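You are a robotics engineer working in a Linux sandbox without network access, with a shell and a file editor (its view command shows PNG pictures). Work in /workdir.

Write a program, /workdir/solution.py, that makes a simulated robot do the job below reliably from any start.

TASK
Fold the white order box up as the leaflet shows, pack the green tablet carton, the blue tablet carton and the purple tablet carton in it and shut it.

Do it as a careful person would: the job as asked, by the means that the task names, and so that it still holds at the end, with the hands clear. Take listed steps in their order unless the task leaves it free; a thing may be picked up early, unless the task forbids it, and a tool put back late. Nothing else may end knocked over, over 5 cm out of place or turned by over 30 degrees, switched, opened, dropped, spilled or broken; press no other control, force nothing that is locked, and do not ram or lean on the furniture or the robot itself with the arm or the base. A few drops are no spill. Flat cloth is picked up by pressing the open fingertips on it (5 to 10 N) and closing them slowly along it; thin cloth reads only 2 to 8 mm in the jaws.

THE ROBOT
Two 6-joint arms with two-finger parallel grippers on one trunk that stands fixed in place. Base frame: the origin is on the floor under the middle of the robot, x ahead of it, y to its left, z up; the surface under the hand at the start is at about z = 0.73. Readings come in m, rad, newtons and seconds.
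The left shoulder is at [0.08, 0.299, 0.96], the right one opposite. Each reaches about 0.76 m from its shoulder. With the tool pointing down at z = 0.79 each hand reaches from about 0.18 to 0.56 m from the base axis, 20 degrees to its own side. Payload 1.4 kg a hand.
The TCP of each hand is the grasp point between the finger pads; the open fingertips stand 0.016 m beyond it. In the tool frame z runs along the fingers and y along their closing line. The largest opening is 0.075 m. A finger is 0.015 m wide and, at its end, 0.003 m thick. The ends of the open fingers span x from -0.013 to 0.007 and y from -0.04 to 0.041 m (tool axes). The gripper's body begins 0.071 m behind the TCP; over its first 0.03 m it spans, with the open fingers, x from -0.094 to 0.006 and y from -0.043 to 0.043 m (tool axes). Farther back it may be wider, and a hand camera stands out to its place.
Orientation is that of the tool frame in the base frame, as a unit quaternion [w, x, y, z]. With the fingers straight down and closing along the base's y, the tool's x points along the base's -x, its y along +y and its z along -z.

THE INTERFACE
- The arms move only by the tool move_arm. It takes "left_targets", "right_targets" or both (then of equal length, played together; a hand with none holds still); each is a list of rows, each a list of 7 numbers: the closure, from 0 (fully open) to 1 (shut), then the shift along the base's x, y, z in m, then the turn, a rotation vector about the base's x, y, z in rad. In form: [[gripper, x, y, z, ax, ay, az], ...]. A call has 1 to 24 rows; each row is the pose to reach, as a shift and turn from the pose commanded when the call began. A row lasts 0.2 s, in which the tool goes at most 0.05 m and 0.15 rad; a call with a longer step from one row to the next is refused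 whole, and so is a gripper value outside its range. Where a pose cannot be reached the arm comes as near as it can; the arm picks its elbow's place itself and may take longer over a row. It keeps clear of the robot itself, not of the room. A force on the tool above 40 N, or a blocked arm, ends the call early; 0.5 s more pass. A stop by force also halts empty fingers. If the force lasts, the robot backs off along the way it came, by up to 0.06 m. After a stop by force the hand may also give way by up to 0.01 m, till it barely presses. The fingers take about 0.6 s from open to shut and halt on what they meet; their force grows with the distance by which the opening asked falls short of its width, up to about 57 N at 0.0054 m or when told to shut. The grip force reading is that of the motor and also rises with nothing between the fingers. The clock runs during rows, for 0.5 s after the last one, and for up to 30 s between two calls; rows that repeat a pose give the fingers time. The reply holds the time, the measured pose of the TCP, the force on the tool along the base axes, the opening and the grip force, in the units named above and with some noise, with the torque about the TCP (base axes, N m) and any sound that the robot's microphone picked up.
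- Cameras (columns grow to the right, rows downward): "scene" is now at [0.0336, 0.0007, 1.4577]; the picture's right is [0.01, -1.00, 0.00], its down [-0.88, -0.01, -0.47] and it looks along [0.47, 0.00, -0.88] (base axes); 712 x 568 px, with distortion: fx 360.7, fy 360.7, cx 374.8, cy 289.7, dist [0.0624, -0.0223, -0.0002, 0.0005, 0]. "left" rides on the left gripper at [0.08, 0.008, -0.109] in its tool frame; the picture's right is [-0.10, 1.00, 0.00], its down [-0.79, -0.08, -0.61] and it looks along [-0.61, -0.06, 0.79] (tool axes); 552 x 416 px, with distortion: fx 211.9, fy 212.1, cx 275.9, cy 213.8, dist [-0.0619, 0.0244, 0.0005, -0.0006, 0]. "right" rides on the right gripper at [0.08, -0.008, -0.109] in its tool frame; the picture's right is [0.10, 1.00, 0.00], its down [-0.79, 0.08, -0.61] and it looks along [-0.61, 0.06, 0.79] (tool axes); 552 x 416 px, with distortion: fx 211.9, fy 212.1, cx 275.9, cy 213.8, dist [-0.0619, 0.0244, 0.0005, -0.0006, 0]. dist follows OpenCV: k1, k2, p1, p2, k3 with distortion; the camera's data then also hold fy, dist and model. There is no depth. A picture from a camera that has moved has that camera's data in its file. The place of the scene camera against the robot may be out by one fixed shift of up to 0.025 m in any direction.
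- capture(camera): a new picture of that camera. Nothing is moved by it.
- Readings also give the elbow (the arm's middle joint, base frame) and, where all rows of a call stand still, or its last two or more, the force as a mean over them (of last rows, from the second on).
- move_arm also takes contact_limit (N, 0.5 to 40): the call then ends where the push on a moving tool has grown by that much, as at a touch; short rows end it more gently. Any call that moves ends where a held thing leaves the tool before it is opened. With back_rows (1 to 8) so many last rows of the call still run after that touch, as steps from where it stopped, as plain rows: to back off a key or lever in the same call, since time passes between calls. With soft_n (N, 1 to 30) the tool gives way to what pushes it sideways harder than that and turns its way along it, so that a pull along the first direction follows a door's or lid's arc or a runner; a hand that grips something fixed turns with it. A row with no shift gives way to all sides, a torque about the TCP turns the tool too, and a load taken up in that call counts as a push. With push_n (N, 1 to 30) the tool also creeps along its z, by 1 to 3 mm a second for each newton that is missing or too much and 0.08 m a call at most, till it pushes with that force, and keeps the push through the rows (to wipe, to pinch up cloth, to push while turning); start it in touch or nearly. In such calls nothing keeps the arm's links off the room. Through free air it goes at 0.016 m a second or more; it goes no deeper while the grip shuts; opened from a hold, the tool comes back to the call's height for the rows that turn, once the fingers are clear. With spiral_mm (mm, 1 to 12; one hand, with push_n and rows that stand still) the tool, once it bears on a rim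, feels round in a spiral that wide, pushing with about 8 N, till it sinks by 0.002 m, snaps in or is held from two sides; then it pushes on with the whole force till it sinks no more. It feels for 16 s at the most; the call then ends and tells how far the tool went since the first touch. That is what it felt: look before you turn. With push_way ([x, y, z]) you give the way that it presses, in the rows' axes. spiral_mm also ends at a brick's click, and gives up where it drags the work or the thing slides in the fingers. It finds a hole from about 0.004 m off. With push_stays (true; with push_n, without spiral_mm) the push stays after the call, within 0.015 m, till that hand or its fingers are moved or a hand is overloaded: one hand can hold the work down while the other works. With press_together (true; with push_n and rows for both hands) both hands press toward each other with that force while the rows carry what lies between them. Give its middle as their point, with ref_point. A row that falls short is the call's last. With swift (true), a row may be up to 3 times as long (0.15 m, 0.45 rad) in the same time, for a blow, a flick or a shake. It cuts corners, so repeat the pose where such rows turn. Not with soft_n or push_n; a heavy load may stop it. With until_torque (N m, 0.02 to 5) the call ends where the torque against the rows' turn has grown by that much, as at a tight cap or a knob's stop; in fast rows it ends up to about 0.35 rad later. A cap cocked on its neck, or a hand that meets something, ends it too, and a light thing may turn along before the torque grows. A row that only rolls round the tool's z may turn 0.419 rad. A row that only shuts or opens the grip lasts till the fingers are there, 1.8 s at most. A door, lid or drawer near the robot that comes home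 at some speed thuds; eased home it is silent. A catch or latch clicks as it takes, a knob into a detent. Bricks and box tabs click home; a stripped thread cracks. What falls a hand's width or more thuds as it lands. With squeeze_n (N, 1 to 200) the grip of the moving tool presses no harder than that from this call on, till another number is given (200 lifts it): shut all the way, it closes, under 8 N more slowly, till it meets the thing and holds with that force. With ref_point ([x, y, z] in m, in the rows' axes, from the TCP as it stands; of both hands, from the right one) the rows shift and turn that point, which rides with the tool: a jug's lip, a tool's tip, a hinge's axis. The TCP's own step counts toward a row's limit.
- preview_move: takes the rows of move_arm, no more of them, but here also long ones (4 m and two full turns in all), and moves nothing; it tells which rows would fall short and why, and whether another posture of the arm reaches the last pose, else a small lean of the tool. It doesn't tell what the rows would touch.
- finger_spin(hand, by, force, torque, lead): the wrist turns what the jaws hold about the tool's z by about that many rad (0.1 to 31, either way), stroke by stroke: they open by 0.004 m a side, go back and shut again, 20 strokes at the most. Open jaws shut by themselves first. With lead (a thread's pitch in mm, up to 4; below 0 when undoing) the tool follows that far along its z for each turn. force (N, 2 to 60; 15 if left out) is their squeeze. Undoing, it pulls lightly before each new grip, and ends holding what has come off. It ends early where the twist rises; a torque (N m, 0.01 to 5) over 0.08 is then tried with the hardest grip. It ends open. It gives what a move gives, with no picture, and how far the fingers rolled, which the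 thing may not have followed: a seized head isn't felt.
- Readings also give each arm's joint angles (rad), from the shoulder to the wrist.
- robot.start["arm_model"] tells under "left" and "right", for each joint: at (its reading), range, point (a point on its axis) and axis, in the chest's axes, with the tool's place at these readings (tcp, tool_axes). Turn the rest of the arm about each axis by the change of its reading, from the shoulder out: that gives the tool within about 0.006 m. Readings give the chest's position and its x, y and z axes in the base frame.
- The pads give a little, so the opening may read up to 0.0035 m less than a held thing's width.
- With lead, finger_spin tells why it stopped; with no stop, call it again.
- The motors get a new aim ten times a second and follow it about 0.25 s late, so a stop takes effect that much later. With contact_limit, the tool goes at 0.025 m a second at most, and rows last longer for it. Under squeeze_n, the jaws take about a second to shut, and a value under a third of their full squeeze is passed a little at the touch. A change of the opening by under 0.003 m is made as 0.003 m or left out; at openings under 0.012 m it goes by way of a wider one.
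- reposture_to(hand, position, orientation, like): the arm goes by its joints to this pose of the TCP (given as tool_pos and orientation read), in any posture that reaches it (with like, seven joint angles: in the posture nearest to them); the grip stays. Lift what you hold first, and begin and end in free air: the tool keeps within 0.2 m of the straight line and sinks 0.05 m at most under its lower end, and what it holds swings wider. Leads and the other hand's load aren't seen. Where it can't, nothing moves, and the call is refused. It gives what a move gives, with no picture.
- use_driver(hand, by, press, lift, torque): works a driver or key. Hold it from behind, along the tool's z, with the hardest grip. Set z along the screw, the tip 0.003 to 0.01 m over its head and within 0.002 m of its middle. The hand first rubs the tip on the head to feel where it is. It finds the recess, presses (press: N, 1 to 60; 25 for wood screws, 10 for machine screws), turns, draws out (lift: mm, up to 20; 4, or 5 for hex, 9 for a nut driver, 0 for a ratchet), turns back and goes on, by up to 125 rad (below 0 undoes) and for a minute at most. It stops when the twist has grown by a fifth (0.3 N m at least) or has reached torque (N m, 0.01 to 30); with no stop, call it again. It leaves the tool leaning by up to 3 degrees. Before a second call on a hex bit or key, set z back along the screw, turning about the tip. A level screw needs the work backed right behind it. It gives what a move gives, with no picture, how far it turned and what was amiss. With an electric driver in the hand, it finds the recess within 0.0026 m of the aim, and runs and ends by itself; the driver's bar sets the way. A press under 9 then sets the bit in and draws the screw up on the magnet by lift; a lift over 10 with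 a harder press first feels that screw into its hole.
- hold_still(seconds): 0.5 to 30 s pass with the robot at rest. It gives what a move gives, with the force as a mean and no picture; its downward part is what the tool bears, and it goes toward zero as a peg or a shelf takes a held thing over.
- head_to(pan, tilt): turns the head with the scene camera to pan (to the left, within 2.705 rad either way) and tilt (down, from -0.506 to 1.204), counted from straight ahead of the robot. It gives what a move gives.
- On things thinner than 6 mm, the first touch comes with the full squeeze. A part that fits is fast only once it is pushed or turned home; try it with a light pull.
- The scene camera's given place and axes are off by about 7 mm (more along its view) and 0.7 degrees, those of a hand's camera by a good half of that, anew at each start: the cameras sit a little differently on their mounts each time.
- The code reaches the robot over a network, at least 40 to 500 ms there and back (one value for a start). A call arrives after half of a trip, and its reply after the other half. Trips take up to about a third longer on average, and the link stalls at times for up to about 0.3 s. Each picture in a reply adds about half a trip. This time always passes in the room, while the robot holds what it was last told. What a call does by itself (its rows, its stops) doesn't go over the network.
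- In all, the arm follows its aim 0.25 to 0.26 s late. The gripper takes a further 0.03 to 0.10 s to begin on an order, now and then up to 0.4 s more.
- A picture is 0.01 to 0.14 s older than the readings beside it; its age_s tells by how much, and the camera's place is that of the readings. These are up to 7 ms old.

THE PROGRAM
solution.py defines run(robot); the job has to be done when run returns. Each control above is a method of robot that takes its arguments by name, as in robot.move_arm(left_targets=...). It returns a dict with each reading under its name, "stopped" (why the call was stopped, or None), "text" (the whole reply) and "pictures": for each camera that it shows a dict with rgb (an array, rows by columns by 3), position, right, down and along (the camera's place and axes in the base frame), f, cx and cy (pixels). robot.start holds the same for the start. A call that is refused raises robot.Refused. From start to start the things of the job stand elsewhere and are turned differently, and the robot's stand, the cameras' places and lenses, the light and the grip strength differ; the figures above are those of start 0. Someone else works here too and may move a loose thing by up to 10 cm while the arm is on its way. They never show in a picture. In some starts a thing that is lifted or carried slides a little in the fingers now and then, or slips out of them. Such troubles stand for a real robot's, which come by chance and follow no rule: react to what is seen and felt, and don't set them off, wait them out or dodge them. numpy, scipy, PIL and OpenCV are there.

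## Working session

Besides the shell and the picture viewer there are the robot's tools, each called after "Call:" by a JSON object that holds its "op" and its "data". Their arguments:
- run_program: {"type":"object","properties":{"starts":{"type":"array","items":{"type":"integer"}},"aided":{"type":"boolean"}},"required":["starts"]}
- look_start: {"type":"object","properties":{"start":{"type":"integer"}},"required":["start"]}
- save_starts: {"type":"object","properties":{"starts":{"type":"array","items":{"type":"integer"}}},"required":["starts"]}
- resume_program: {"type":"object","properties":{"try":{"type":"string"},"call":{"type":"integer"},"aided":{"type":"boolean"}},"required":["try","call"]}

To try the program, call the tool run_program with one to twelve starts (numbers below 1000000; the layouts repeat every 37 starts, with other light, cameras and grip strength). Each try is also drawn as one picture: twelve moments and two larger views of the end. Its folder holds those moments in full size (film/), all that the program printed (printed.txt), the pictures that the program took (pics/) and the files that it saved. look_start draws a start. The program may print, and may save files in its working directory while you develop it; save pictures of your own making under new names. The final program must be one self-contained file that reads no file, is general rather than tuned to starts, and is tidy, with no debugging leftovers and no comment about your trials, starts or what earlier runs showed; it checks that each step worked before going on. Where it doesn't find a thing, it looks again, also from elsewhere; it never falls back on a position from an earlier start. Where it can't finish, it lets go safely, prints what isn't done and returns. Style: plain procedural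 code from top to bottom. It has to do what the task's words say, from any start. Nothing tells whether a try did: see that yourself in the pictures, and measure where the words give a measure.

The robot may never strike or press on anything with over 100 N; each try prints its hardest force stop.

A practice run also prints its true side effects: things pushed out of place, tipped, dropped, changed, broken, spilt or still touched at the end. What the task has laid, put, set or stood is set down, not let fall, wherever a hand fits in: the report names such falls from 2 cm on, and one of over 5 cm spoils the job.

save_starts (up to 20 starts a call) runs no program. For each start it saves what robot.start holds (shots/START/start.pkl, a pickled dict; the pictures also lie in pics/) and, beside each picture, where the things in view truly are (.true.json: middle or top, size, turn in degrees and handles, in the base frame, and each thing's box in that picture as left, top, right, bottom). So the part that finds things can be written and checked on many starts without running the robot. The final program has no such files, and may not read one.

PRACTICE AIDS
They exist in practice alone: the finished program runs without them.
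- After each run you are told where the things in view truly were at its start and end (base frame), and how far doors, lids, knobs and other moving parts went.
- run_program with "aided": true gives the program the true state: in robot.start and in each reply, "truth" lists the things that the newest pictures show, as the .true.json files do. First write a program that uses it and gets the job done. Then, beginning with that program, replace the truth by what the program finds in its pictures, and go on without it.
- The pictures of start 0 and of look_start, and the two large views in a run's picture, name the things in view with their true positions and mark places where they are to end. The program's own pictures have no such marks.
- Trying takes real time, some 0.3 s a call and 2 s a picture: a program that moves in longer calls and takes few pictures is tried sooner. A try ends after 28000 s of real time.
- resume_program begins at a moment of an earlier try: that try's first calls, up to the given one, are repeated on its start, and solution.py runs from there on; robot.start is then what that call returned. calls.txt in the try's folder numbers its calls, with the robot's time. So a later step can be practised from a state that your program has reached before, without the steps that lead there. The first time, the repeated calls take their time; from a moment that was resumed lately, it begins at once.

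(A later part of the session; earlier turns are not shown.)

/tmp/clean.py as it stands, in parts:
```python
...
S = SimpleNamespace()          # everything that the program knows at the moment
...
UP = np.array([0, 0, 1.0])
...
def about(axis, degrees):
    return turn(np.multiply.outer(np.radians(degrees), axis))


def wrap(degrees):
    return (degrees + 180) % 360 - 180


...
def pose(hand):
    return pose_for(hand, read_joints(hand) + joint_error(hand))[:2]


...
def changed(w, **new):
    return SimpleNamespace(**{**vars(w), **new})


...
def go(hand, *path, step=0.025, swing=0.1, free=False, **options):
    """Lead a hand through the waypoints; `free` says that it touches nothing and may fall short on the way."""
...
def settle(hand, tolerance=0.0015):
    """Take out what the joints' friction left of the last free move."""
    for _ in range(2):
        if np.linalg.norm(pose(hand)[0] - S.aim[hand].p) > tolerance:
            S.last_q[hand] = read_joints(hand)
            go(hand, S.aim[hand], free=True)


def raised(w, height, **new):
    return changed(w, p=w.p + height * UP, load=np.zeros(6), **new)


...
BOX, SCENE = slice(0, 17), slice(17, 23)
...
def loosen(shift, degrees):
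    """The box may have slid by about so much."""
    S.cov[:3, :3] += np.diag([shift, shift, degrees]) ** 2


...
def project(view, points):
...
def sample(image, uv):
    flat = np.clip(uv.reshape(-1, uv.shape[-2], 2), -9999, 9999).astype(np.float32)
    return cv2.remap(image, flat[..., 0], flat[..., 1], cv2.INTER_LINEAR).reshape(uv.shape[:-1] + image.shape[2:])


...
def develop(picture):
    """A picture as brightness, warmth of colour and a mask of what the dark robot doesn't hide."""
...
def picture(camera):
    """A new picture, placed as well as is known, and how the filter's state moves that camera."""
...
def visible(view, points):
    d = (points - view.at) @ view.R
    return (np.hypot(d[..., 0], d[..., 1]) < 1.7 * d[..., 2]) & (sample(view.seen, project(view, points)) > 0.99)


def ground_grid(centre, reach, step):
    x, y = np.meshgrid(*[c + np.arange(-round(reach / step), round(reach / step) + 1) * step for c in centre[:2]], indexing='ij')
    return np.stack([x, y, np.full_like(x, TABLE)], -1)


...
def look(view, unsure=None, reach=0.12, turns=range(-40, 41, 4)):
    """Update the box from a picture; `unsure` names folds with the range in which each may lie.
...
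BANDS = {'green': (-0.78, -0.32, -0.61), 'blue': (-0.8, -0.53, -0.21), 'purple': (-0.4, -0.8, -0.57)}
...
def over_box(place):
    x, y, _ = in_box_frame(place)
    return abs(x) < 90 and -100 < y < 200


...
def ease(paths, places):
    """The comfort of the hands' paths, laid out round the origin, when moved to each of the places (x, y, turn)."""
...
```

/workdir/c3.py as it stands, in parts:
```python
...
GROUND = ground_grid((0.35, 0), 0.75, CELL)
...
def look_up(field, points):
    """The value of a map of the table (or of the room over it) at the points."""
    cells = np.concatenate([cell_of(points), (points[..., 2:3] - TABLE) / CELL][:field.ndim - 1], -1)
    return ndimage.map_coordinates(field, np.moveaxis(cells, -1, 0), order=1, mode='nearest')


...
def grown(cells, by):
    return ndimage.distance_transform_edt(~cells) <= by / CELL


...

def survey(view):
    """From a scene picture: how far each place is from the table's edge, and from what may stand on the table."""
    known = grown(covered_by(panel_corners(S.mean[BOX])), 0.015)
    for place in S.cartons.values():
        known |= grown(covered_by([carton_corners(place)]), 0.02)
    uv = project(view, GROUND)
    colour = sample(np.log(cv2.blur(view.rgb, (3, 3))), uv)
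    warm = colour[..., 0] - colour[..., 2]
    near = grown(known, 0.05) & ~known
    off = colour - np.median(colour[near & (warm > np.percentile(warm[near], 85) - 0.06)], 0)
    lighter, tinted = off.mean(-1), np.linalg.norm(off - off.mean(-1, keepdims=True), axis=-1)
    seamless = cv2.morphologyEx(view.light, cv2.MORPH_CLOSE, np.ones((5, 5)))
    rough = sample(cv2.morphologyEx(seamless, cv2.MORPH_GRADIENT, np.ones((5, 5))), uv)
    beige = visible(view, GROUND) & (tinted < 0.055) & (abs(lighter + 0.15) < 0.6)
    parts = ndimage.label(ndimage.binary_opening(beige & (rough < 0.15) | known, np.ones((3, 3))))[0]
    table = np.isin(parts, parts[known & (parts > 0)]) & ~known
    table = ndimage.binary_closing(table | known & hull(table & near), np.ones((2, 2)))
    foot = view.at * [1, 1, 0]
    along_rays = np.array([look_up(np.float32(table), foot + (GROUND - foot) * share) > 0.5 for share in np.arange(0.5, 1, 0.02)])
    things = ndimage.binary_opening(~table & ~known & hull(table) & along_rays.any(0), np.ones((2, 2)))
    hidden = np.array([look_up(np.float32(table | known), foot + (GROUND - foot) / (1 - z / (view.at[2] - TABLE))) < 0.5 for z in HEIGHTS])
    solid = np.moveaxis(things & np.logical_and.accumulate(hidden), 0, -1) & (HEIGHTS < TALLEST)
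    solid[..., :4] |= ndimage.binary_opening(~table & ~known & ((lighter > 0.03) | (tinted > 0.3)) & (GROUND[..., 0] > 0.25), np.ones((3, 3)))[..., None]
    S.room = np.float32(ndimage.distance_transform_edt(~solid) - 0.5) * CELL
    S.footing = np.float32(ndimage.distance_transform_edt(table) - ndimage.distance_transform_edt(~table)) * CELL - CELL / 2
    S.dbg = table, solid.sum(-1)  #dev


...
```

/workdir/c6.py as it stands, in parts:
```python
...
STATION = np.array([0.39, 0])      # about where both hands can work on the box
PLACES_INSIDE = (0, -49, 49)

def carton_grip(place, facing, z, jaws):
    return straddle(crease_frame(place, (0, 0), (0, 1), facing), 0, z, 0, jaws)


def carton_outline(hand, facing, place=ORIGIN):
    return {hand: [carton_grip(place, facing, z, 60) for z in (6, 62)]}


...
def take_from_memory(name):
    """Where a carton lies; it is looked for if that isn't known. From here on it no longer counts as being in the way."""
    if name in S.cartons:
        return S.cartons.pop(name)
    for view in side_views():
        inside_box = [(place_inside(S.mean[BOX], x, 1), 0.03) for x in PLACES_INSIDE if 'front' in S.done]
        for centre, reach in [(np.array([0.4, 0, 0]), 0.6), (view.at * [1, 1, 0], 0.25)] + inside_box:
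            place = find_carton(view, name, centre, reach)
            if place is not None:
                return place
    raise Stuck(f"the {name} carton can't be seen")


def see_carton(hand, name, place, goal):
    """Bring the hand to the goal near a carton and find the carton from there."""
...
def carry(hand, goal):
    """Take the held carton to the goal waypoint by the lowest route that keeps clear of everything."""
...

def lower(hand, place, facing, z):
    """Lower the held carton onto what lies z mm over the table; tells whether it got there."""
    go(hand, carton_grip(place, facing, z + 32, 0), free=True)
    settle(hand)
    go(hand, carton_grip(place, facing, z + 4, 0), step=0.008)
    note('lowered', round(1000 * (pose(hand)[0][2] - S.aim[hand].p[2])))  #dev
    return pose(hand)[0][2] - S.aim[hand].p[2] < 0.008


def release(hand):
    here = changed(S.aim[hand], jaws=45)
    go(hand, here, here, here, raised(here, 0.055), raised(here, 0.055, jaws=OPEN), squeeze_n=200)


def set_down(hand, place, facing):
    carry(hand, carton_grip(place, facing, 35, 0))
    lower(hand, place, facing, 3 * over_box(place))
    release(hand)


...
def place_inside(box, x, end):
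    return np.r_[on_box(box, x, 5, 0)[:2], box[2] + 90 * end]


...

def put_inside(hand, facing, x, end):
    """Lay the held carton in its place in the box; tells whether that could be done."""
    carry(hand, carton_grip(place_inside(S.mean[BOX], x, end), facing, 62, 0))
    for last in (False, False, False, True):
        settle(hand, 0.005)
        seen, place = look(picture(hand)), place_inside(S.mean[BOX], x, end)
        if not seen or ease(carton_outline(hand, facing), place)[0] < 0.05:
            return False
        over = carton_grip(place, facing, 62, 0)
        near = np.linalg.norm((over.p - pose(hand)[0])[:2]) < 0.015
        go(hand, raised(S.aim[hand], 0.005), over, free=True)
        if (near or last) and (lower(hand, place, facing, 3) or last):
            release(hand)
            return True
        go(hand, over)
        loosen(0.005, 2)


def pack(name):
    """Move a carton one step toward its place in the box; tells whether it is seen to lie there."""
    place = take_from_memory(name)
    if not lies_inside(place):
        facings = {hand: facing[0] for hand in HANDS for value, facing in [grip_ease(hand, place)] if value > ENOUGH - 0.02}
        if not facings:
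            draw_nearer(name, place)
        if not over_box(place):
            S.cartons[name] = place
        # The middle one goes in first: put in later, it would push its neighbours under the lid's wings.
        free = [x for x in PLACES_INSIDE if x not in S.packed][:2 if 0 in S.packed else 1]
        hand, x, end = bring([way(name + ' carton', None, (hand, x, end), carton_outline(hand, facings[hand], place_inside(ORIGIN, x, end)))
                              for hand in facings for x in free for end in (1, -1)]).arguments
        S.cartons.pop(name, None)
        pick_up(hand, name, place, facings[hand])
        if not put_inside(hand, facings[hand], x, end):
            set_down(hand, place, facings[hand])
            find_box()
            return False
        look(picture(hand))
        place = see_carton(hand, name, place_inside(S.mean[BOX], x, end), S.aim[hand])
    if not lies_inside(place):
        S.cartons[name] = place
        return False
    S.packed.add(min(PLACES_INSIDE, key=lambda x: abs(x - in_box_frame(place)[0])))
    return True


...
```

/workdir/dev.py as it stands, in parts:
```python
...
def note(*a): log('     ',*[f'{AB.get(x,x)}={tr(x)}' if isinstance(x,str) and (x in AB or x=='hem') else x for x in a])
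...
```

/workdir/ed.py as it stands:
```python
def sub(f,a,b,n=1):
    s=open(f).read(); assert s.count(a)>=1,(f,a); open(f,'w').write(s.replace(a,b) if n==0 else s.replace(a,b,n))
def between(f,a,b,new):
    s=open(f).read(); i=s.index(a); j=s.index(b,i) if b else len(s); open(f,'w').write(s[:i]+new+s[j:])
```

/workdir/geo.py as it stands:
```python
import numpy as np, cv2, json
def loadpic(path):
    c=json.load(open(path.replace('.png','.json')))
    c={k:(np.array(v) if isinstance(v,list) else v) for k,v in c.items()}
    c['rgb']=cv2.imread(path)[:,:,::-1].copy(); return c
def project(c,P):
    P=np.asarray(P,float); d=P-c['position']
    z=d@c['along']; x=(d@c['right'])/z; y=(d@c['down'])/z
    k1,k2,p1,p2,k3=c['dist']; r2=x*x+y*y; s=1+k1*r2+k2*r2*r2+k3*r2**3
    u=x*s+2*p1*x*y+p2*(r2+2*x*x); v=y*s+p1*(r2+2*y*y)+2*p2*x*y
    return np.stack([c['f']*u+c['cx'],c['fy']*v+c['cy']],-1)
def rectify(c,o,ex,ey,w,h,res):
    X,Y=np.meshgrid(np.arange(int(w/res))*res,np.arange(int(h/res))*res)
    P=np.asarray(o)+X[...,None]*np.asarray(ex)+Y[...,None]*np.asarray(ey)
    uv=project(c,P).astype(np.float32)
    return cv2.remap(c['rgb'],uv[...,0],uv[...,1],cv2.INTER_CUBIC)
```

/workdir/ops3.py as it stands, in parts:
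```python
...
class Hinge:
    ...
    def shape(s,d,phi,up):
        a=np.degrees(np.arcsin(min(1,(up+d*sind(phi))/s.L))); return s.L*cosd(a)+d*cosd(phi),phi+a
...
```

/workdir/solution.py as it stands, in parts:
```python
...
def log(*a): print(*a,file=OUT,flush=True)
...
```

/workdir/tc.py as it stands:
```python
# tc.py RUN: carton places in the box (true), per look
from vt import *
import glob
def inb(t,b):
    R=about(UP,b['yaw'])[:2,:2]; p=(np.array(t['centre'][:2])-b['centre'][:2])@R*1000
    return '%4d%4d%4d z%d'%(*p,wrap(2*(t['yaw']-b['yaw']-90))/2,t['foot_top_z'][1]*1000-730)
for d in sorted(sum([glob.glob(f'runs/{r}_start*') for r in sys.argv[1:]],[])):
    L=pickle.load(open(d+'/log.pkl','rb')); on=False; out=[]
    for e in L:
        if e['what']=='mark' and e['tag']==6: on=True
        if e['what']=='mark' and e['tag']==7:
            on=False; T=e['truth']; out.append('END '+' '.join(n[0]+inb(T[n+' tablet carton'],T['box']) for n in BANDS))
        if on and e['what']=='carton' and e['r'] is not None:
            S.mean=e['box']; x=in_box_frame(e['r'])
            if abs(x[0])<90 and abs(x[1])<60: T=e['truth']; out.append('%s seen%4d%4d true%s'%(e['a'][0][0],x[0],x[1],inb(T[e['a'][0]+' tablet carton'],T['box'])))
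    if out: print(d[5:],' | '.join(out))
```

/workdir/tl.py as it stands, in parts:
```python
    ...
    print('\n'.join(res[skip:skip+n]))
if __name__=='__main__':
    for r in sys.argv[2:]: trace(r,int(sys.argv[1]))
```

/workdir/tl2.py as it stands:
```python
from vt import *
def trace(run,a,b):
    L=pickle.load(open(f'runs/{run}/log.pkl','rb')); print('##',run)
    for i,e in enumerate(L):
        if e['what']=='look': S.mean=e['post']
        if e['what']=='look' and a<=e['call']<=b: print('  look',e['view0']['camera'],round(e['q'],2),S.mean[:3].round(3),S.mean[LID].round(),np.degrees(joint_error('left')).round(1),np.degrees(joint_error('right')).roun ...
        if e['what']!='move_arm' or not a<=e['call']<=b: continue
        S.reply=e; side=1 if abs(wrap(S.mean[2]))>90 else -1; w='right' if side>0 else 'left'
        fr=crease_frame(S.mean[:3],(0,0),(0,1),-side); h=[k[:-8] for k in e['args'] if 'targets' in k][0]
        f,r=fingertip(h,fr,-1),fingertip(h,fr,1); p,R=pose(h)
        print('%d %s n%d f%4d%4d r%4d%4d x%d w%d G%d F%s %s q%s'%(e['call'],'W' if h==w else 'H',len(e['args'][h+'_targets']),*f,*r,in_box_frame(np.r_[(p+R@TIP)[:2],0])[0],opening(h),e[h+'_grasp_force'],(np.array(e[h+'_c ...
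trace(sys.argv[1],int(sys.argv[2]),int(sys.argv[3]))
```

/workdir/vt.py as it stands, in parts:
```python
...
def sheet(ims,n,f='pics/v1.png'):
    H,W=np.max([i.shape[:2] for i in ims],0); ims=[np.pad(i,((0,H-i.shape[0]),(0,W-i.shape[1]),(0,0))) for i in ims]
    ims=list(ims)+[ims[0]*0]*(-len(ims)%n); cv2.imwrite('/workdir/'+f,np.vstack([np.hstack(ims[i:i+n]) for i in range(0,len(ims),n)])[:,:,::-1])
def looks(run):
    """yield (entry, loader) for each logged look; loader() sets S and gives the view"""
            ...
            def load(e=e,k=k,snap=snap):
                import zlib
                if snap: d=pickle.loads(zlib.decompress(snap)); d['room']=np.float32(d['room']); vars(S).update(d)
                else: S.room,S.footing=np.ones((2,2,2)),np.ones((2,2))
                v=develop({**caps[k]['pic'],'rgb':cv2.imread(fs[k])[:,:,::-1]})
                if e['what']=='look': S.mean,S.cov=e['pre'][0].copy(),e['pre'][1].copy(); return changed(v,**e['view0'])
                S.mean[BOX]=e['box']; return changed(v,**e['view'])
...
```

View /workdir/runs/074_start14/film.png

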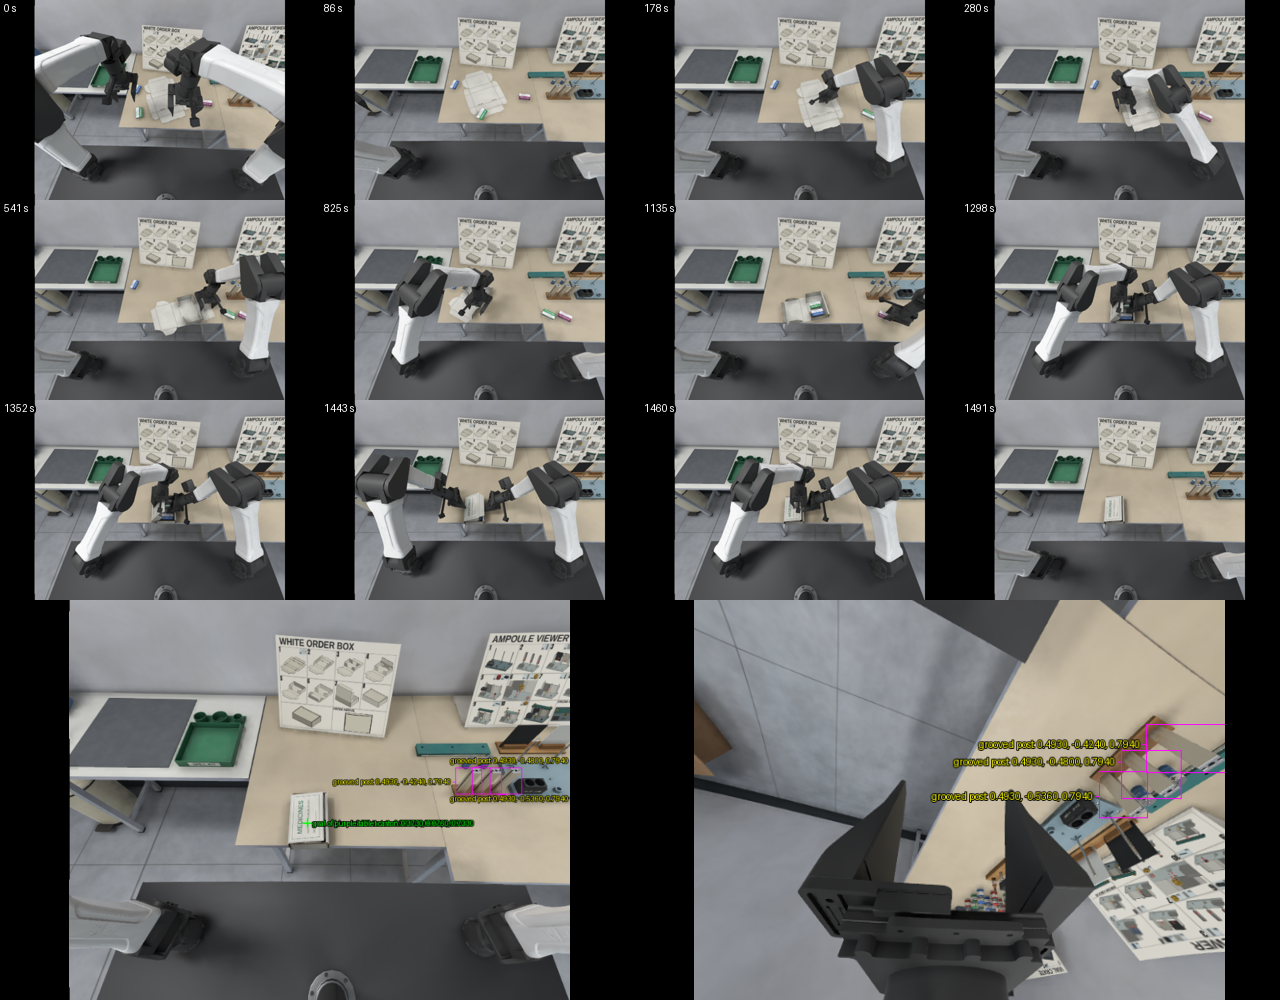

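```bash
cd /workdir && python3 tc.py 074 | sed -E 's/.*(074_start[0-9]+).*END/\1/' ; python3 tc.py 074 | grep start14; python3 - <<'E'
from vt import *
def inb(t,b):
    R=about(UP,b['yaw'])[:2,:2]; p=(np.array(t['centre'][:2])-b['centre'][:2])@R*1000
    return '%4d%4d%4d z%d'%(*p,wrap(2*(t['yaw']-b['yaw']-90))/2,t['foot_top_z'][1]*1000-730)
L=pickle.load(open('runs/074_start14/log.pkl','rb'))
for e in L:
    if e['what']=='look' and e['call']>660: T=e['truth']; print(e['call'],' '.join(n[0]+inb(T[n+' tablet carton'],T['box']) for n in BANDS))
E
python3 tl2.py 074_start14 678 690; grep -h -A12 'MARK 7' runs/074*/log.txt | grep -E 'bw[0-9]+/' | sed -E 's/.*(bw[0-9\/]+( lid[0-9\/]+)?).*/\1/' | tr '\n' '|'
```

```text
074_start11 g   0   1   0 z20 b -47   5   0 z20 p  50   5   0 z20
074_start14 g  11   4  -1 z43 b -48   5   1 z20 p  47   1   0 z20
074_start16 g   0   5   2 z20 b -52   3   1 z20 p  49   3   0 z20
074_start18 g  -3   0   1 z20 b -51   3  -1 z20 p  50   4   0 z20
074_start19 g   2   3   0 z20 b  52   2   0 z20 p -45   1  -1 z20
074_start2 g   0   6   1 z20 b  43   1   1 z20 p -48   4   0 z20
074_start20 g   0  11  -1 z20 b  41   2  -1 z20 p -51   2   0 z20
074_start21 g  -4   3   0 z20 b -50  -2   0 z20 p  47   0   1 z20
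074_start22 g  -6   6   0 z20 b -46   2   0 z20 p  49   3   0 z20
074_start23 g   7   2  -3 z20 b  49   4   0 z20 p -49   9  -2 z20
074_start24 g  -1   3   0 z20 b -48   1   1 z20 p  51   1   0 z20
074_start3 g   0   5   1 z20 b -51   2  -1 z20 p  48   5   0 z20
074_start14 g seen   1   6 true   0   3   0 z20 | b seen -46   0 true -47   3   1 z20 | p seen  46   2 true  47   1   0 z20 | END g  11   4  -1 z43 b -48   5   1 z20 p  47   1   0 z20
663 g  11   4  -1 z43 b -48   5   1 z20 p  47   1   0 z20
669 g  11   4  -1 z43 b -48   5   1 z20 p  47   1   0 z20
677 g   9   4   1 z43 b -48  -3   1 z20 p  47  -8   0 z20
680 g   9   4   1 z43 b -48  -3   1 z20 p  47  -8   0 z20
686 g  15  20   4 z43 b -48  -3   1 z20 p  47  -8   0 z20
695 g  21  28  -1 z45 b -48  -3   0 z20 p  50 -10  -2 z20
698 g  21  28  -1 z45 b -48  -3   0 z20 p  50 -10  -2 z20
707 g  23  32  -3 z50 b -48  -5   1 z20 p  51 -10  -3 z20
823 g  19   8  -3 z43 b -49  -8  -1 z20 p  50  -1  -3 z20
827 g  19   8  -3 z43 b -49  -8  -1 z20 p  50  -1  -3 z20
836 g  19   8  -3 z43 b -49  -9  -1 z20 p  51  -1  -3 z20
842 g  19   8  -3 z43 b -49  -9  -1 z20 p  51  -1  -3 z20
880 g  18   9  -4 z46 b -49  -7  -2 z20 p  51  -2  -4 z20
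## 074_start14
678 H n10 f -86  51 r -27  98 x-7 w75 G0 F[0 0 1]  q[ 0.5  0.6  1.8  0.3 -0.5  0.7]
  look right 0.72 [ 0.377  0.073 -2.116] [0. 0.] [ 1.3 -0.  -0.1 -0.1  1.1 -2.5] [-0.5 -0.4  1.1 -2.6 -3.  -1.5]
681 H n5 f -12  22 r -12  22 x-13 w0 G44 F[-1 -1  2]  q[ 0.6  0.8  1.8  0.1 -0.5  0.8]
682 H n4 f  -8  15 r  -8  15 x-8 w0 G43 F[-4 -2 18]  q[ 0.6  0.9  1.7  0.1 -0.5  0.8]
683 W n24 f 189 105 r 214 105 x-70 w74 G0 F[0 0 1]  q[-0.2  0.1  2.2  0.8 -0.   1.1]
684 W n4 f 157  59 r 157  57 x-84 w74 G0 F[0 0 1]  q[-0.4  0.2  2.3  0.6 -0.   1.2]
  look left 0.6 [ 0.38   0.073 -2.547] [0. 0.] [ 1.2 -0.1 -0.1 -0.1  1.3 -2.5] [-0.6 -0.4  1.  -2.6 -3.  -1.4]
687 W n3 f 159  11 r 159  11 x-80 w29 G0 F[ 1 -1  2]  q[-0.4  0.4  2.4  0.4 -0.   1.3]
688 W n1 f 159  11 r 159  10 x-75 w13 G0 F[-1 -1  1]  q[-0.4  0.4  2.4  0.4 -0.   1.3]
690 W n6 f  99 100 r  99 100 x-82 w2 G22 F[-1  8  1]  q[-0.7  0.3  2.1  0.8 -0.1  1. ]
bw33/35 lid0/13|bw16/15 lid0/11|bw35/34 lid0/18|bw29/30 lid0/14|bw30/32 lid0/15|bw34/36 lid0/15|bw33/34 lid0/13|bw35/34 lid0/19|bw35/33 lid0/20|bw33/32 lid0/19|bw30/32 lid0/14|bw32/34 lid0/15|
```

```bash
cd /workdir && python3 - <<'E'
from ed import *
sub('c6.py',"PLACES_INSIDE = (0, -49, 49)","PLACES_INSIDE = (0, -50, 50)")
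between('c6.py',"def lower(hand","def release(hand",'''def lower(hand, above, place, facing, z):
    """Lower the held carton at `above`, and at last to the place z mm over the table; tells whether it got there."""
    go(hand, carton_grip(above, facing, z + 32, 0), free=True)
    settle(hand)
    go(hand, carton_grip(above, facing, z + 11, 0), carton_grip(place, facing, z + 8, 0), carton_grip(place, facing, z + 4, 0), step=0.008)
    note('lowered', round(1000 * (pose(hand)[0][2] - S.aim[hand].p[2])))  #dev
    return pose(hand)[0][2] - S.aim[hand].p[2] < 0.008


''')
sub('c6.py',"    lower(hand, place, facing, 3 * over_box(place))","    lower(hand, place, place, facing, 3 * over_box(place))")
between('c6.py',"def put_inside(hand","def pack(name",'''def put_inside(hand, facing, x, end):
    """Lay the held carton in its place in the box; tells whether that could be done."""
    wide = 1.1 * x                 # coming down here, no finger lands on the middle carton
    carry(hand, carton_grip(place_inside(S.mean[BOX], wide, end), facing, 62, 0))
    for last in (False, False, False, True):
        settle(hand, 0.005)
        seen = look(picture(hand))
        above, place = (place_inside(S.mean[BOX], each, end) for each in (wide, x))
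        if not seen or ease(carton_outline(hand, facing), place)[0] < 0.05:
            return False
        over = carton_grip(above, facing, 62, 0)
        near = np.linalg.norm((over.p - pose(hand)[0])[:2]) < 0.015
        go(hand, raised(S.aim[hand], 0.005), over, free=True)
        if (near or last) and (lower(hand, above, place, facing, 3) or last):
            release(hand)
            return True
        go(hand, over)
        loosen(0.005, 2)


''')
E
grep -n "def lower" -A12 c6.py | head -30; ls -d runs/*_start8 runs/*_start45; ls shots/8/pics; cat ed.py
```

```text
123:def lower(hand, above, place, facing, z):
124-    """Lower the held carton at `above`, and at last to the place z mm over the table; tells whether it got there."""
125-    go(hand, carton_grip(above, facing, z + 32, 0), free=True)
126-    settle(hand)
127-    go(hand, carton_grip(above, facing, z + 11, 0), carton_grip(place, facing, z + 8, 0), carton_grip(place, facing, z + 4, 0), step=0.008)
128-    note('lowered', round(1000 * (pose(hand)[0][2] - S.aim[hand].p[2])))  #dev
129-    return pose(hand)[0][2] - S.aim[hand].p[2] < 0.008
130-
131-
132-def release(hand):
133-    here = changed(S.aim[hand], jaws=45)
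134-    go(hand, here, here, here, raised(here, 0.055), raised(here, 0.055, jaws=OPEN), squeeze_n=200)
135-
runs/058_start45
runs/066_start8
runs/067_start8
000_left.json
000_left.png
000_left.true.json
000_right.json
000_right.png
000_right.true.json
000_scene.json
000_scene.png
000_scene.true.json
def sub(f,a,b,n=1):
    s=open(f).read(); assert s.count(a)>=1,(f,a); open(f,'w').write(s.replace(a,b) if n==0 else s.replace(a,b,n))
def between(f,a,b,new):
    s=open(f).read(); i=s.index(a); j=s.index(b,i) if b else len(s); open(f,'w').write(s[:i]+new+s[j:])
```

Call:
{"op": "look_start", "data": {"start": 8}}

```text
t: 0.0
left_tool_pos: [0.273, 0.0077, 0.9667]
left_orientation: [0.005, 0.006, 1.0, 0.0]
left_contact_force: [-0.2, 0.4, 0.2]
left_ft_torque: [0.01, 0.01, 0.02]
left_grip_width: 0.0751
left_grasp_force: 0.0
left_joint angles: [0.853, 0.456, 0.0, 1.314, 1.365, 1.578, 0.841]
left_elbow: [0.1489, 0.1968, 1.1972]
right_tool_pos: [0.3102, -0.4237, 0.9949]
right_orientation: [-0.007, 0.004, 1.0, 0.004]
right_contact_force: [-0.4, -1.0, -0.8]
right_ft_torque: [-0.02, -0.01, -0.01]
right_grip_width: 0.0751
right_grasp_force: 0.0
right_joint angles: [-0.4, 0.195, 0.0, 1.553, 1.408, 1.567, -0.391]
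right_elbow: [0.1259, -0.3279, 1.2188]
chest position: [-0.0001, 0.0001, 0.96]
chest axes: [[1.0, -0.0002, 0.0], [0.0002, 1.0, 0.0], [0.0, 0.0, 1.0]]
head pan, tilt: [-0.597, 1.159]
pictures: runs/075_start8/pics/000_scene.png, runs/075_start8/pics/000_right.png, runs/075_start8/pics/000_left.png
```

```bash
cd /workdir && cut -c1-160 runs/067_start8/log.txt | head -40; ls runs/067_start8/pics | grep png | head -20; python3 - <<'E'
import json,glob
seen={}
for f in glob.glob('shots/8/pics/*.true.json'):
    d=json.load(open(f))
    for t in (d if isinstance(d,list) else d.get('things',d)):
        if 'order box ' not in t['name']: seen[t['name']+str(t.get('centre'))]=t
for k,t in seen.items(): print(k,t.get('size'),t.get('yaw'))
E
grep -h "truly, at the start" -r runs/067_start8/*.txt 2>/dev/null | head -2
```

```text
  look 6 s q0.66 [ 9.  3. -2.] 
  look 10 l q0.92 [ 4. -6. -1.] 
  look 15 r q0.84 [ 5. -7. -1.] 
  look 18 s q0.67 [ 5. -7. -1.] 
== MARK 0 call 18 t 45 [   0.27   -0.11 -151.27] 
      park green 0.07 ['left', 'right'] {'left': 0.05, 'right': 0.37}
      to right [ 0.25 -0.52 90.  ]
      carton green q0.61 [19. -9.  0.  0.]
      park green 0.04 ['left', 'right'] {'left': 0.05, 'right': 0.37}
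      to right [ 0.25 -0.52 90.  ]
      carton green q0.73 [14. -3. -1.  0.]
      grip 38.9
      carry at 84
      carton green q0.81 [12. 11. -1.  0.]
      park blue 0.19 ['right'] {'left': 0.05, 'right': 0.37}
      to right [  0.3  -0.6 120. ]
      carton blue q0.81 [ 9. -5. -1.  0.]
      grip 39.1
      carry at 166
      carton blue q0.81 [15.  7. -1.  0.]
      park purple 0.37 [] {'left': 0.05, 'right': 0.29}
== MARK 1 call 81 t 154 [   0.27   -0.11 -151.27] 
      plan Rs=0 58 [   0.33   -0.11 -151.27] legs 1
      leg right None None [   0.33   -0.11 -151.27]
  look 84 r q0.82 [ 9. -5. -1.] 
      plan Rs=0 63 [   0.34   -0.1  -162.2 ] legs 1
      leg right None None [   0.34   -0.1  -162.2 ]
  look 87 r q0.84 [10. -6. -1.] 
  look 95 r q0.82 [15. -2. -0.] 
      plan Rs=0 44 [   0.32   -0.11 -161.14] legs 0
      way ('right', 'left side', 1) 0.16
  look 98 r q0.82 [22.  1.  0.] 
      stroke 0 -27 3 Ls=14 lead 23 -15
  look 110 r q0.81 [26.  2. -0.] Ls17/14
      stroke 17 -29 2 Ls=44 lead 42 -17
  look 123 r q0.84 [29.  4. -0.] Ls21/18
      stroke 21 -32 3 Ls=57 lead 53 -16
      closed Ls=64 31 17
  look 138 r q0.83 [30.  4. -0.] Ls47/44
      plan Rs=0 59 [   0.34   -0.11 -161.33] legs 1
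000_left.png
000_right.png
000_scene.png
008_scene.png
013_left.png
020_right.png
024_scene.png
029_right.png
033_right.png
055_right.png
061_right.png
083_right.png
086_scene.png
089_left.png
093_left.png
096_left.png
101_right.png
105_right.png
108_right.png
117_right.png
white order box[0.263, -0.102, 0.731] [0.173, 0.113, 0.003] -150.0
green tablet carton[0.366, 0.074, 0.738] [0.072, 0.04, 0.017] -82.0
blue tablet carton[0.518, -0.12, 0.738] [0.072, 0.04, 0.017] -55.0
leaflet[0.557, -0.411, 0.863] [0.42, 0.193, 0.265] -147.0
```

View /workdir/runs/075_start8/pics/000_scene.png

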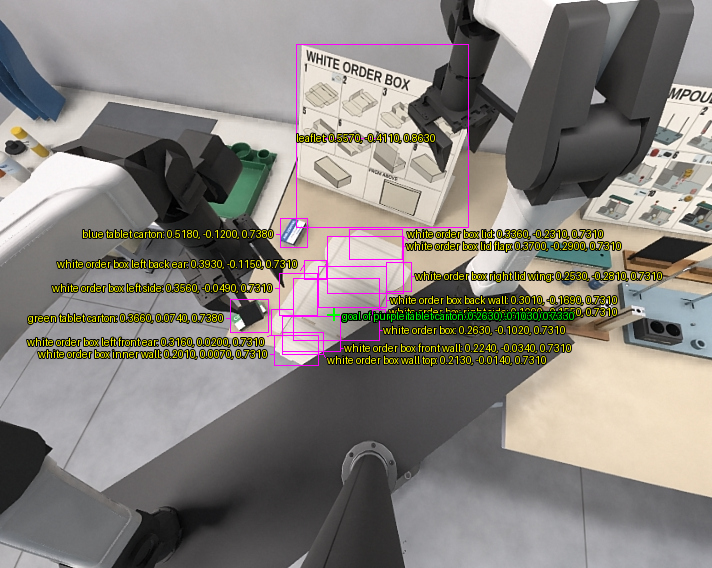

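```bash
cd /workdir && grep -vE "^  look|stroke|closed|held|grip " runs/067_start8/log.txt | cut -c1-150 | tail -n +18 | head -70; cat mp.py | head -30
```

```text
      leg right None None [   0.33   -0.11 -151.27]
      plan Rs=0 63 [   0.34   -0.1  -162.2 ] legs 1
      leg right None None [   0.34   -0.1  -162.2 ]
      plan Rs=0 44 [   0.32   -0.11 -161.14] legs 0
      way ('right', 'left side', 1) 0.16
      plan Rs=0 59 [   0.34   -0.11 -161.33] legs 1
      leg right None None [   0.34   -0.11 -161.33]
      plan Rs=0 43 [   0.32   -0.11 -160.8 ] legs 0
      way ('right', 'left side', 1) 0.17
      plan Rs=0 18 [  0.39  -0.16 123.85] legs 1
      leg right left side. -1 [   0.39   -0.16 -236.15]
      way ('right', 'right side', 1) 0.28
== MARK 2 call 243 t 404 [   0.39   -0.16 -234.81] Rs84 Ls82 Rfe-8 Rbe-8
      way ('right', -1, 1) 0.21
      swept Rfe=172 Rs=56
      plan Rbe=-8 32 [   0.37   -0.12 -127.35] legs 1
      leg right left side. -1 [   0.37   -0.12 -127.35]
      way ('right', 1, 1) 0.27
      swept Rbe=172 Rs=52
      way ('right', -1, -1) 0.28
      swept Lfe=172 Ls=48
      way ('right', 1, -1) 0.2
      swept Lbe=168 Ls=55
== MARK 3 call 337 t 558 [   0.4    -0.12 -128.32] Rs68 Ls66 Rfe87 Lfe89 Rbe88 Lbe86
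      way ('right', 'right side', -1) 0.41
      way ('right', 'left side', -1) 0.24
      plan wt=1 16 [  0.38  -0.1  201.86] legs 1
      leg right right side. -1 [   0.38   -0.1  -158.14]
      way ('right', 'wall top', 1) 0.26
== MARK 4 call 419 t 681 [   0.39   -0.1  -157.69] Rs84 Ls82 Rfe87 Lfe89 Rbe88 Lbe85 wt54 iw3
      plan front 38 [  0.35  -0.04 172.31] legs 1
      leg right right side. 1 [   0.35   -0.04 -187.69]
      plan front 29 [   0.36   -0.04 -187.78] legs 0
      way ('right', 1) 0.14
      0 [-2.  1.] 18/60/2 S84/82 E87/89
      1 [-3. -3.] 49/45/-1 S84/82 E87/89
      2 [-2. -1.] 65/41/-2 S84/82 E87/89
      0 [-1.  2.] 28/54/3 S84/82 E87/89
      1 [-1. -0.] 41/68/3 S84/82 E87/89
      2 [-2. -1.] 55/73/4 S84/82 E87/89
      3 [ 0. -1.] 60/74/5 S84/82 E87/89
      4 [ 1. -2.] 71/62/4 S84/82 E87/89
      5 [ 0. -0.] 80/55/3 S84/82 E88/89
      6 [-2.  2.] 88/66/4 S85/83 E93/96
      7 [2. 4.] 87/85/7 S88/87 E95/96
      8 [3. 1.] 86/95/8 S90/90 E89/89
      9 [ 2. -0.] 87/98/16 S90/90 E90/90
      pinched 17 88/98/59 S90/90 E90/90
      squeezed 15.1 19 90/80/84 S89/88 E90/90
      squeezed 8.5 13 90/70/110 S88/88 E90/90
   !! 480 seat_tabs  ['heard: click, click']
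      eased 2 90/81/99 S88/88 E90/90
== MARK 5 call 485 t 775 [   0.35   -0.04 -187.6 ] Rs88 Ls88 Rfe90 Lfe90 Rbe88 Lbe85 fw89 wt81 iw98
      way ('right', 'lid flap', -1) 0.23
   !! 497 pinch_flap stopped in row 1 (right hand): the force on the tool passed its limit at 40 N (the reading []
      way ('right', 'left lid wing', -1) 0.23
      flattened Lw=164
      plan Rw=1 16 [   0.34   -0.08 -171.59] legs 1
      leg right front wall. 1 [   0.34   -0.08 -171.59]
      way ('right', 'right lid wing', -1) 0.22
   !! 577 pinch_flap stopped in row 2 (right hand): the force on the tool passed its limit at 40 N (the reading []
      flattened Rw=170
== MARK 6 call 608 t 951 [   0.35   -0.07 -170.79] Rs89 Ls88 Rfe90 Lfe90 Rbe88 Lbe85 fw89 wt80 iw98 Rw91 Lw87 fl57
      way ('right', 0, 1) 0.36
      carton green q0.79 [27.  0.  2.  0.]
      carry at 94
      carton green q0.64 [24.  1.  1.  3.]
      way ('right', 50, 1) 0.34
      carton blue q0.83 [29. -1.  2.  0.]
      carry at 154
# mp.py RUN : last survey picture and map of each start
import sys,glob,pickle,zlib,numpy as np,cv2,os
G={}; exec(''.join(open(f).read() for f in sorted(glob.glob('c[1-3].py'))),G)
rows=[]
for d in sorted(glob.glob('runs/'+sys.argv[1]+'*')):
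    L=pickle.load(open(d+'/log.pkl','rb')); m=[r for r in L if r['what']=='mark'][0]; s=pickle.loads(zlib.decompress(m['snap']))
    n=[r for r in L if r['what']=='capture' and r['call']<=m['call'] and r['args']['camera']=='scene']
    pic=cv2.imread(sorted(glob.glob(d+'/pics/*scene.png'))[len(n)-1+int(os.path.exists(d+'/pics/000_scene.png'))])
    table,h=s['dbg']; im=np.zeros(table.shape+(3,),np.uint8); im[table]=(90,130,160); im[h>0]=np.c_[0*h[h>0],np.clip(255-h[h>0]*10,0,255),255+0*h[h>0]]
    im=im[::-1,::-1][30:115]; im=cv2.resize(im,None,fx=4,fy=4,interpolation=cv2.INTER_NEAREST)
    for y in np.arange(-.6,.61,.2): cv2.putText(im,'%.1f'%y,(int((.75-y)*400)-10,335),0,.35,(255,255,255))
    for x in np.arange(0,.8,.2): cv2.putText(im,'%.1f'%x,(0,int((.8-x)*400)),0,.35,(255,255,255))
    rows.append(np.hstack([cv2.resize(pic[60:460],(604,340)),im]))
if os.path.exists('pics/v1.png'): os.remove('pics/v1.png')
cv2.imwrite('pics/v1.png',np.vstack(rows))
```

```bash
cd /workdir && rm -f pics/v1.png; tail -8 runs/067_start8/log.txt | cut -c1-250; python3 - <<'E'
from vt import *
L=pickle.load(open('runs/067_start8/log.pkl','rb'))
for e in L:
    if e['what']=='carton' and e['a'][0]=='purple': print(e['call'],e['view']['camera'],e['view']['at'].round(2),None if e['r'] is None else e['r'].round(3),round(e['q'],2), e['truth'].get('purple tablet carton',{}).get('centre'))
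caps=[e for e in L if e['what']=='capture']
import glob
fs=sorted(f for f in glob.glob('runs/067_start8/pics/*.png') if '/000_' not in f)
print([(c['call'],f[-13:]) for c,f in zip(caps,fs)][:18])
E
```

```text
      carton blue q0.83 [29. -1.  2.  0.]
      grip 38.5
      carry at 154
  look 650 r q0.65 [25.  4.  0.] 
  look 658 r q0.65 [25.  3.  0.] 
      carton blue q0.66 [26.  4. -1.  3.]
Error draw_nearer:1764 < pack:1869 < <lambda>:1896 < keep_trying:1186 < for_each_carton:1896 < <lambda>:2013 Stuck('the purple carton is out of reach')
END 1031.1 Rs88 Ls88 Rfe90 Lfe90 Rbe88 Lbe85 fw89 wt80 iw98 Rw91 Lw87 fl57
6 scene [0.04 0.   1.44] None 0.46 None
18 scene [ 0.03 -0.01  1.44] None 0.46 [0.098, -0.489, 0.738]
68 scene [ 0.03 -0.01  1.44] None 0.46 [0.098, -0.489, 0.738]
68 scene [ 0.03 -0.01  1.44] None 0.44 [0.098, -0.489, 0.738]
71 left [0.09 0.42 1.09] None 0.41 [0.098, -0.489, 0.738]
71 left [0.09 0.42 1.09] None 0.43 [0.098, -0.489, 0.738]
74 left [0.18 0.35 1.09] None 0.43 [0.098, -0.489, 0.738]
74 left [0.18 0.35 1.09] None 0.49 [0.098, -0.489, 0.738]
77 left [0.18 0.24 1.09] None 0.44 [0.098, -0.489, 0.738]
77 left [0.18 0.24 1.09] None 0.32 [0.098, -0.489, 0.738]
81 right [ 0.09 -0.42  1.1 ] None 0.42 [0.098, -0.489, 0.738]
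81 right [ 0.09 -0.42  1.1 ] [  0.115  -0.462 -35.   ] 0.83 [0.098, -0.489, 0.738]
[(6, '008_scene.png'), (10, '/013_left.png'), (15, '020_right.png'), (18, '024_scene.png'), (22, '029_right.png'), (25, '033_right.png'), (43, '055_right.png'), (47, '061_right.png'), (65, '083_right.png'), (68, '086_scene.png'), (71, '/089_left.png'), (74, '/093_left.png'), (77, '/096_left.png'), (81, '101_right.png'), (84, '105_right.png'), (87, '108_right.png'), (95, '117_right.png'), (98, '120_right.png')]
```

```bash
cd /workdir && python3 mp.py 067_start8 && python3 - <<'E'
import cv2,numpy as np
a=cv2.imread('pics/v1.png'); b=cv2.imread('runs/067_start8/pics/101_right.png'); c=cv2.imread('runs/067_start8/pics/061_right.png')
row=np.hstack([b,c]); w=max(a.shape[1],row.shape[1])
pad=lambda i:np.pad(i,((0,0),(0,w-i.shape[1]),(0,0)))
cv2.imwrite('pics/v2.png',np.vstack([pad(a),pad(row)]))
E
```

```text
(no output)
```

View /workdir/pics/v2.png

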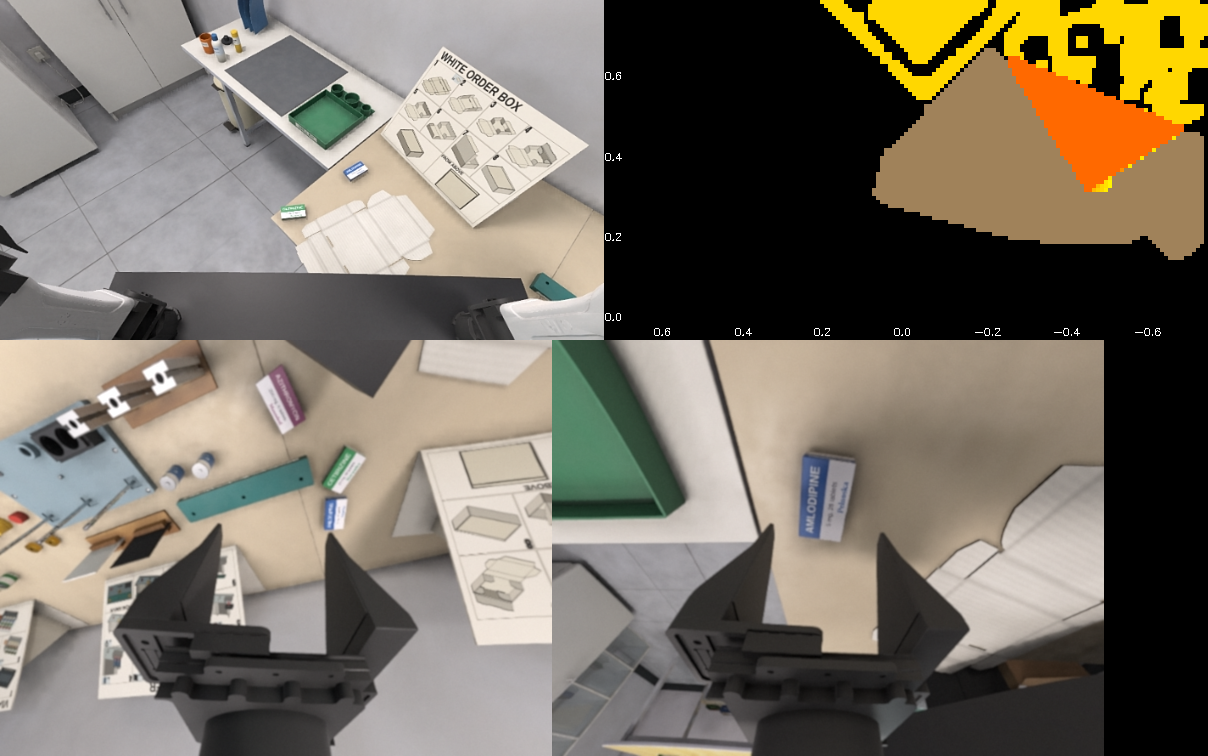

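```bash
cd /workdir && cat vt.py | head -40; python3 - <<'E'
from vt import *
import geo
L=pickle.load(open('runs/067_start8/log.pkl','rb'))
def ray(f,view0,uv):
    v=changed(develop(geo.loadpic(f)),**view0)
    K=np.array([[v.focal[0],0,v.middle[0]],[0,v.focal[1],v.middle[1]],[0,0,1]])
    xy=cv2.undistortPoints(np.array([[uv]],float),K,np.array(v.dist,float))[0,0]
    return v.at,v.R@np.r_[xy,1]
c=[e for e in L if e['what']=='carton']
a=ray('runs/067_start8/pics/101_right.png',[e for e in c if e['call']==81][0]['view'],(372,56))
b=ray('runs/067_start8/pics/024_scene.png',[e for e in c if e['call']==18][0]['view'],(613,387))
t=np.linalg.lstsq(np.c_[a[1],-b[1]],b[0]-a[0],rcond=None)[0]; print(a[0]+t[0]*a[1],b[0]+t[1]*b[1])
E
```

```text
import numpy as np, cv2, pickle, json, glob, os, sys, time
np.set_printoptions(precision=4,suppress=True,linewidth=200)
for _f in sorted(glob.glob('/workdir/c[0-9].py')): exec(compile(open(_f).read(),_f,'exec'))
import geo
def truthb(T):
    b=T['box']; return np.array([*b['centre'][:2],b['yaw']]+[T[n]['now'] if n in T else 0 for n in NAMES[1:]])
def draw(v,b,up=1):
    im=cv2.resize(np.uint8(np.clip(v.rgb-6,0,255)),None,fx=up,fy=up,interpolation=cv2.INTER_CUBIC); e=contour(v,b); w,m=agreement(v,b)
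    for i in np.flatnonzero(w>0):
        cv2.circle(im,tuple(((e.uv[i]+.5)*up*16-8).astype(int).tolist()),14,(0,160,0) if m[i]>.5 else (255,0,0),-1,cv2.LINE_AA,4)
    return im
def sheet(ims,n,f='pics/v1.png'):
    H,W=np.max([i.shape[:2] for i in ims],0); ims=[np.pad(i,((0,H-i.shape[0]),(0,W-i.shape[1]),(0,0))) for i in ims]
    ims=list(ims)+[ims[0]*0]*(-len(ims)%n); cv2.imwrite('/workdir/'+f,np.vstack([np.hstack(ims[i:i+n]) for i in range(0,len(ims),n)])[:,:,::-1])
def looks(run):
    """yield (entry, loader) for each logged look; loader() sets S and gives the view"""
    L=pickle.load(open(f'/workdir/runs/{run}/log.pkl','rb')); fs=sorted(glob.glob(f'/workdir/runs/{run}/pics/*.png'),key=lambda f:int(os.path.basename(f).split('_')[0]))
    caps=[e for e in L if e['what']=='capture']; fs=fs[len(fs)-len(caps):]; k=-1; snap=None; out=[]
    for e in L:
        if e['what']=='capture': k+=1
        if e['what']=='mark': snap=e['snap']
        if e['what'] in('look','carton'):
            def load(e=e,k=k,snap=snap):
                import zlib
                if snap: d=pickle.loads(zlib.decompress(snap)); d['room']=np.float32(d['room']); vars(S).update(d)
                else: S.room,S.footing=np.ones((2,2,2)),np.ones((2,2))
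                v=develop({**caps[k]['pic'],'rgb':cv2.imread(fs[k])[:,:,::-1]})
                if e['what']=='look': S.mean,S.cov=e['pre'][0].copy(),e['pre'][1].copy(); return changed(v,**e['view0'])
                S.mean[BOX]=e['box']; return changed(v,**e['view'])
            out.append((e,load))
    return out
[ 0.1672 -0.4114  0.9002] [ 0.154  -0.4089  0.8955]
```

```bash
cd /workdir && python3 - <<'E'
from ed import *
sub('c3.py','''def survey(view):
    """From a scene picture: how far each place is from the table's edge, and from what may stand on the table."""''',
'''def survey(view, table_so_far=False, solid_so_far=False):
    """Map from a picture how far each place is from the table's edge, and from what may stand on the table."""''')
sub('c3.py',"    near = grown(known, 0.05) & ~known\n","    near = grown(known, 0.05) & ~known & visible(view, GROUND)\n")
sub('c3.py',"    S.room = np.float32(ndimage.distance_transform_edt(~solid)","""    table |= table_so_far
    solid = (solid | solid_so_far) & ~table[..., None]
    S.map = table, solid
    S.room = np.float32(ndimage.distance_transform_edt(~solid)""")
sub('c3.py',"    S.dbg = table, solid.sum(-1)  #dev\n","")
sub('mp.py',"table,h=s['dbg']","table,h=s['map']; h=h.sum(-1)")
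sub('c6.py',"""            if place is not None:
                return place
    raise Stuck""","""            if place is not None:
                if look_up(S.footing, place) < 0:
                    S.cartons[name] = place
                    survey(view, *S.map)
                return S.cartons.pop(name, place)
    raise Stuck""")
E
cat > t12.py <<'E'
from vt import *
def mapim(table,h):
    im=np.zeros(table.shape+(3,),np.uint8); im[table]=(160,130,90); im[h>0]=np.c_[255+0*h[h>0],np.clip(255-h[h>0]*10,0,255),0*h[h>0]]
    im=im[::-1,::-1][30:140]; im=cv2.resize(im,None,fx=4,fy=4,interpolation=cv2.INTER_NEAREST)
    for y in np.arange(-.6,.61,.2): cv2.putText(im,'%.1f'%y,(int((.75-y)*400)-10,435),0,.35,(255,255,255))
    for x in np.arange(-.2,.8,.2): cv2.putText(im,'%.1f'%x,(0,int((.8-x)*400)),0,.35,(255,255,255))
    return im
A=looks('067_start8')
e,load=[a for a in A if a[0]['what']=='carton' and a[0]['call']==81][-1]; v=load()
old=S.dbg[0],np.arange(30)<S.dbg[1][...,None]
S.cartons={'green':np.array([.25,-.52,90]),'blue':np.array([.3,-.6,120]),'purple':e['r']}
survey(v); a=mapim(S.map[0],S.map[1].sum(-1)); survey(v,*old); b=mapim(S.map[0],S.map[1].sum(-1))
if __name__=='__main__':
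    top=ground_grid((.35,0),.75,.0025); r=np.uint8(np.clip(sample(v.rgb,project(v,top))-6,0,255))[::-1,::-1][120:560]
    sheet([a,b,r],2); print(look_up(S.footing,e['r']))
E
rm -f pics/v1.png; python3 t12.py
```

```text
Traceback (most recent call last):
  File "/workdir/t12.py", line 15, in <module>
    sheet([a,b,r],2); print(look_up(S.footing,e['r']))
                            ~~~~~~~^^^^^^^^^^^^^^^^^^
  File "/workdir/c3.py", line 91, in look_up
    return ndimage.map_coordinates(field, np.moveaxis(cells, -1, 0), order=1, mode='nearest')
           ~~~~~~~~~~~~~~~~~~~~~~~^^^^^^^^^^^^^^^^^^^^^^^^^^^^^^^^^^^^^^^^^^^^^^^^^^^^^^^^^^^
RuntimeError: input and output rank must be > 0
```

```bash
cd /workdir && python3 - <<'E'
from ed import *
sub('c6.py',"if look_up(S.footing, place) < 0:","if look_up(S.footing, place[None]) < 0:")
sub('t12.py',"e['r']))","e['r'][None]))")
E
```

```text
(no output)
```

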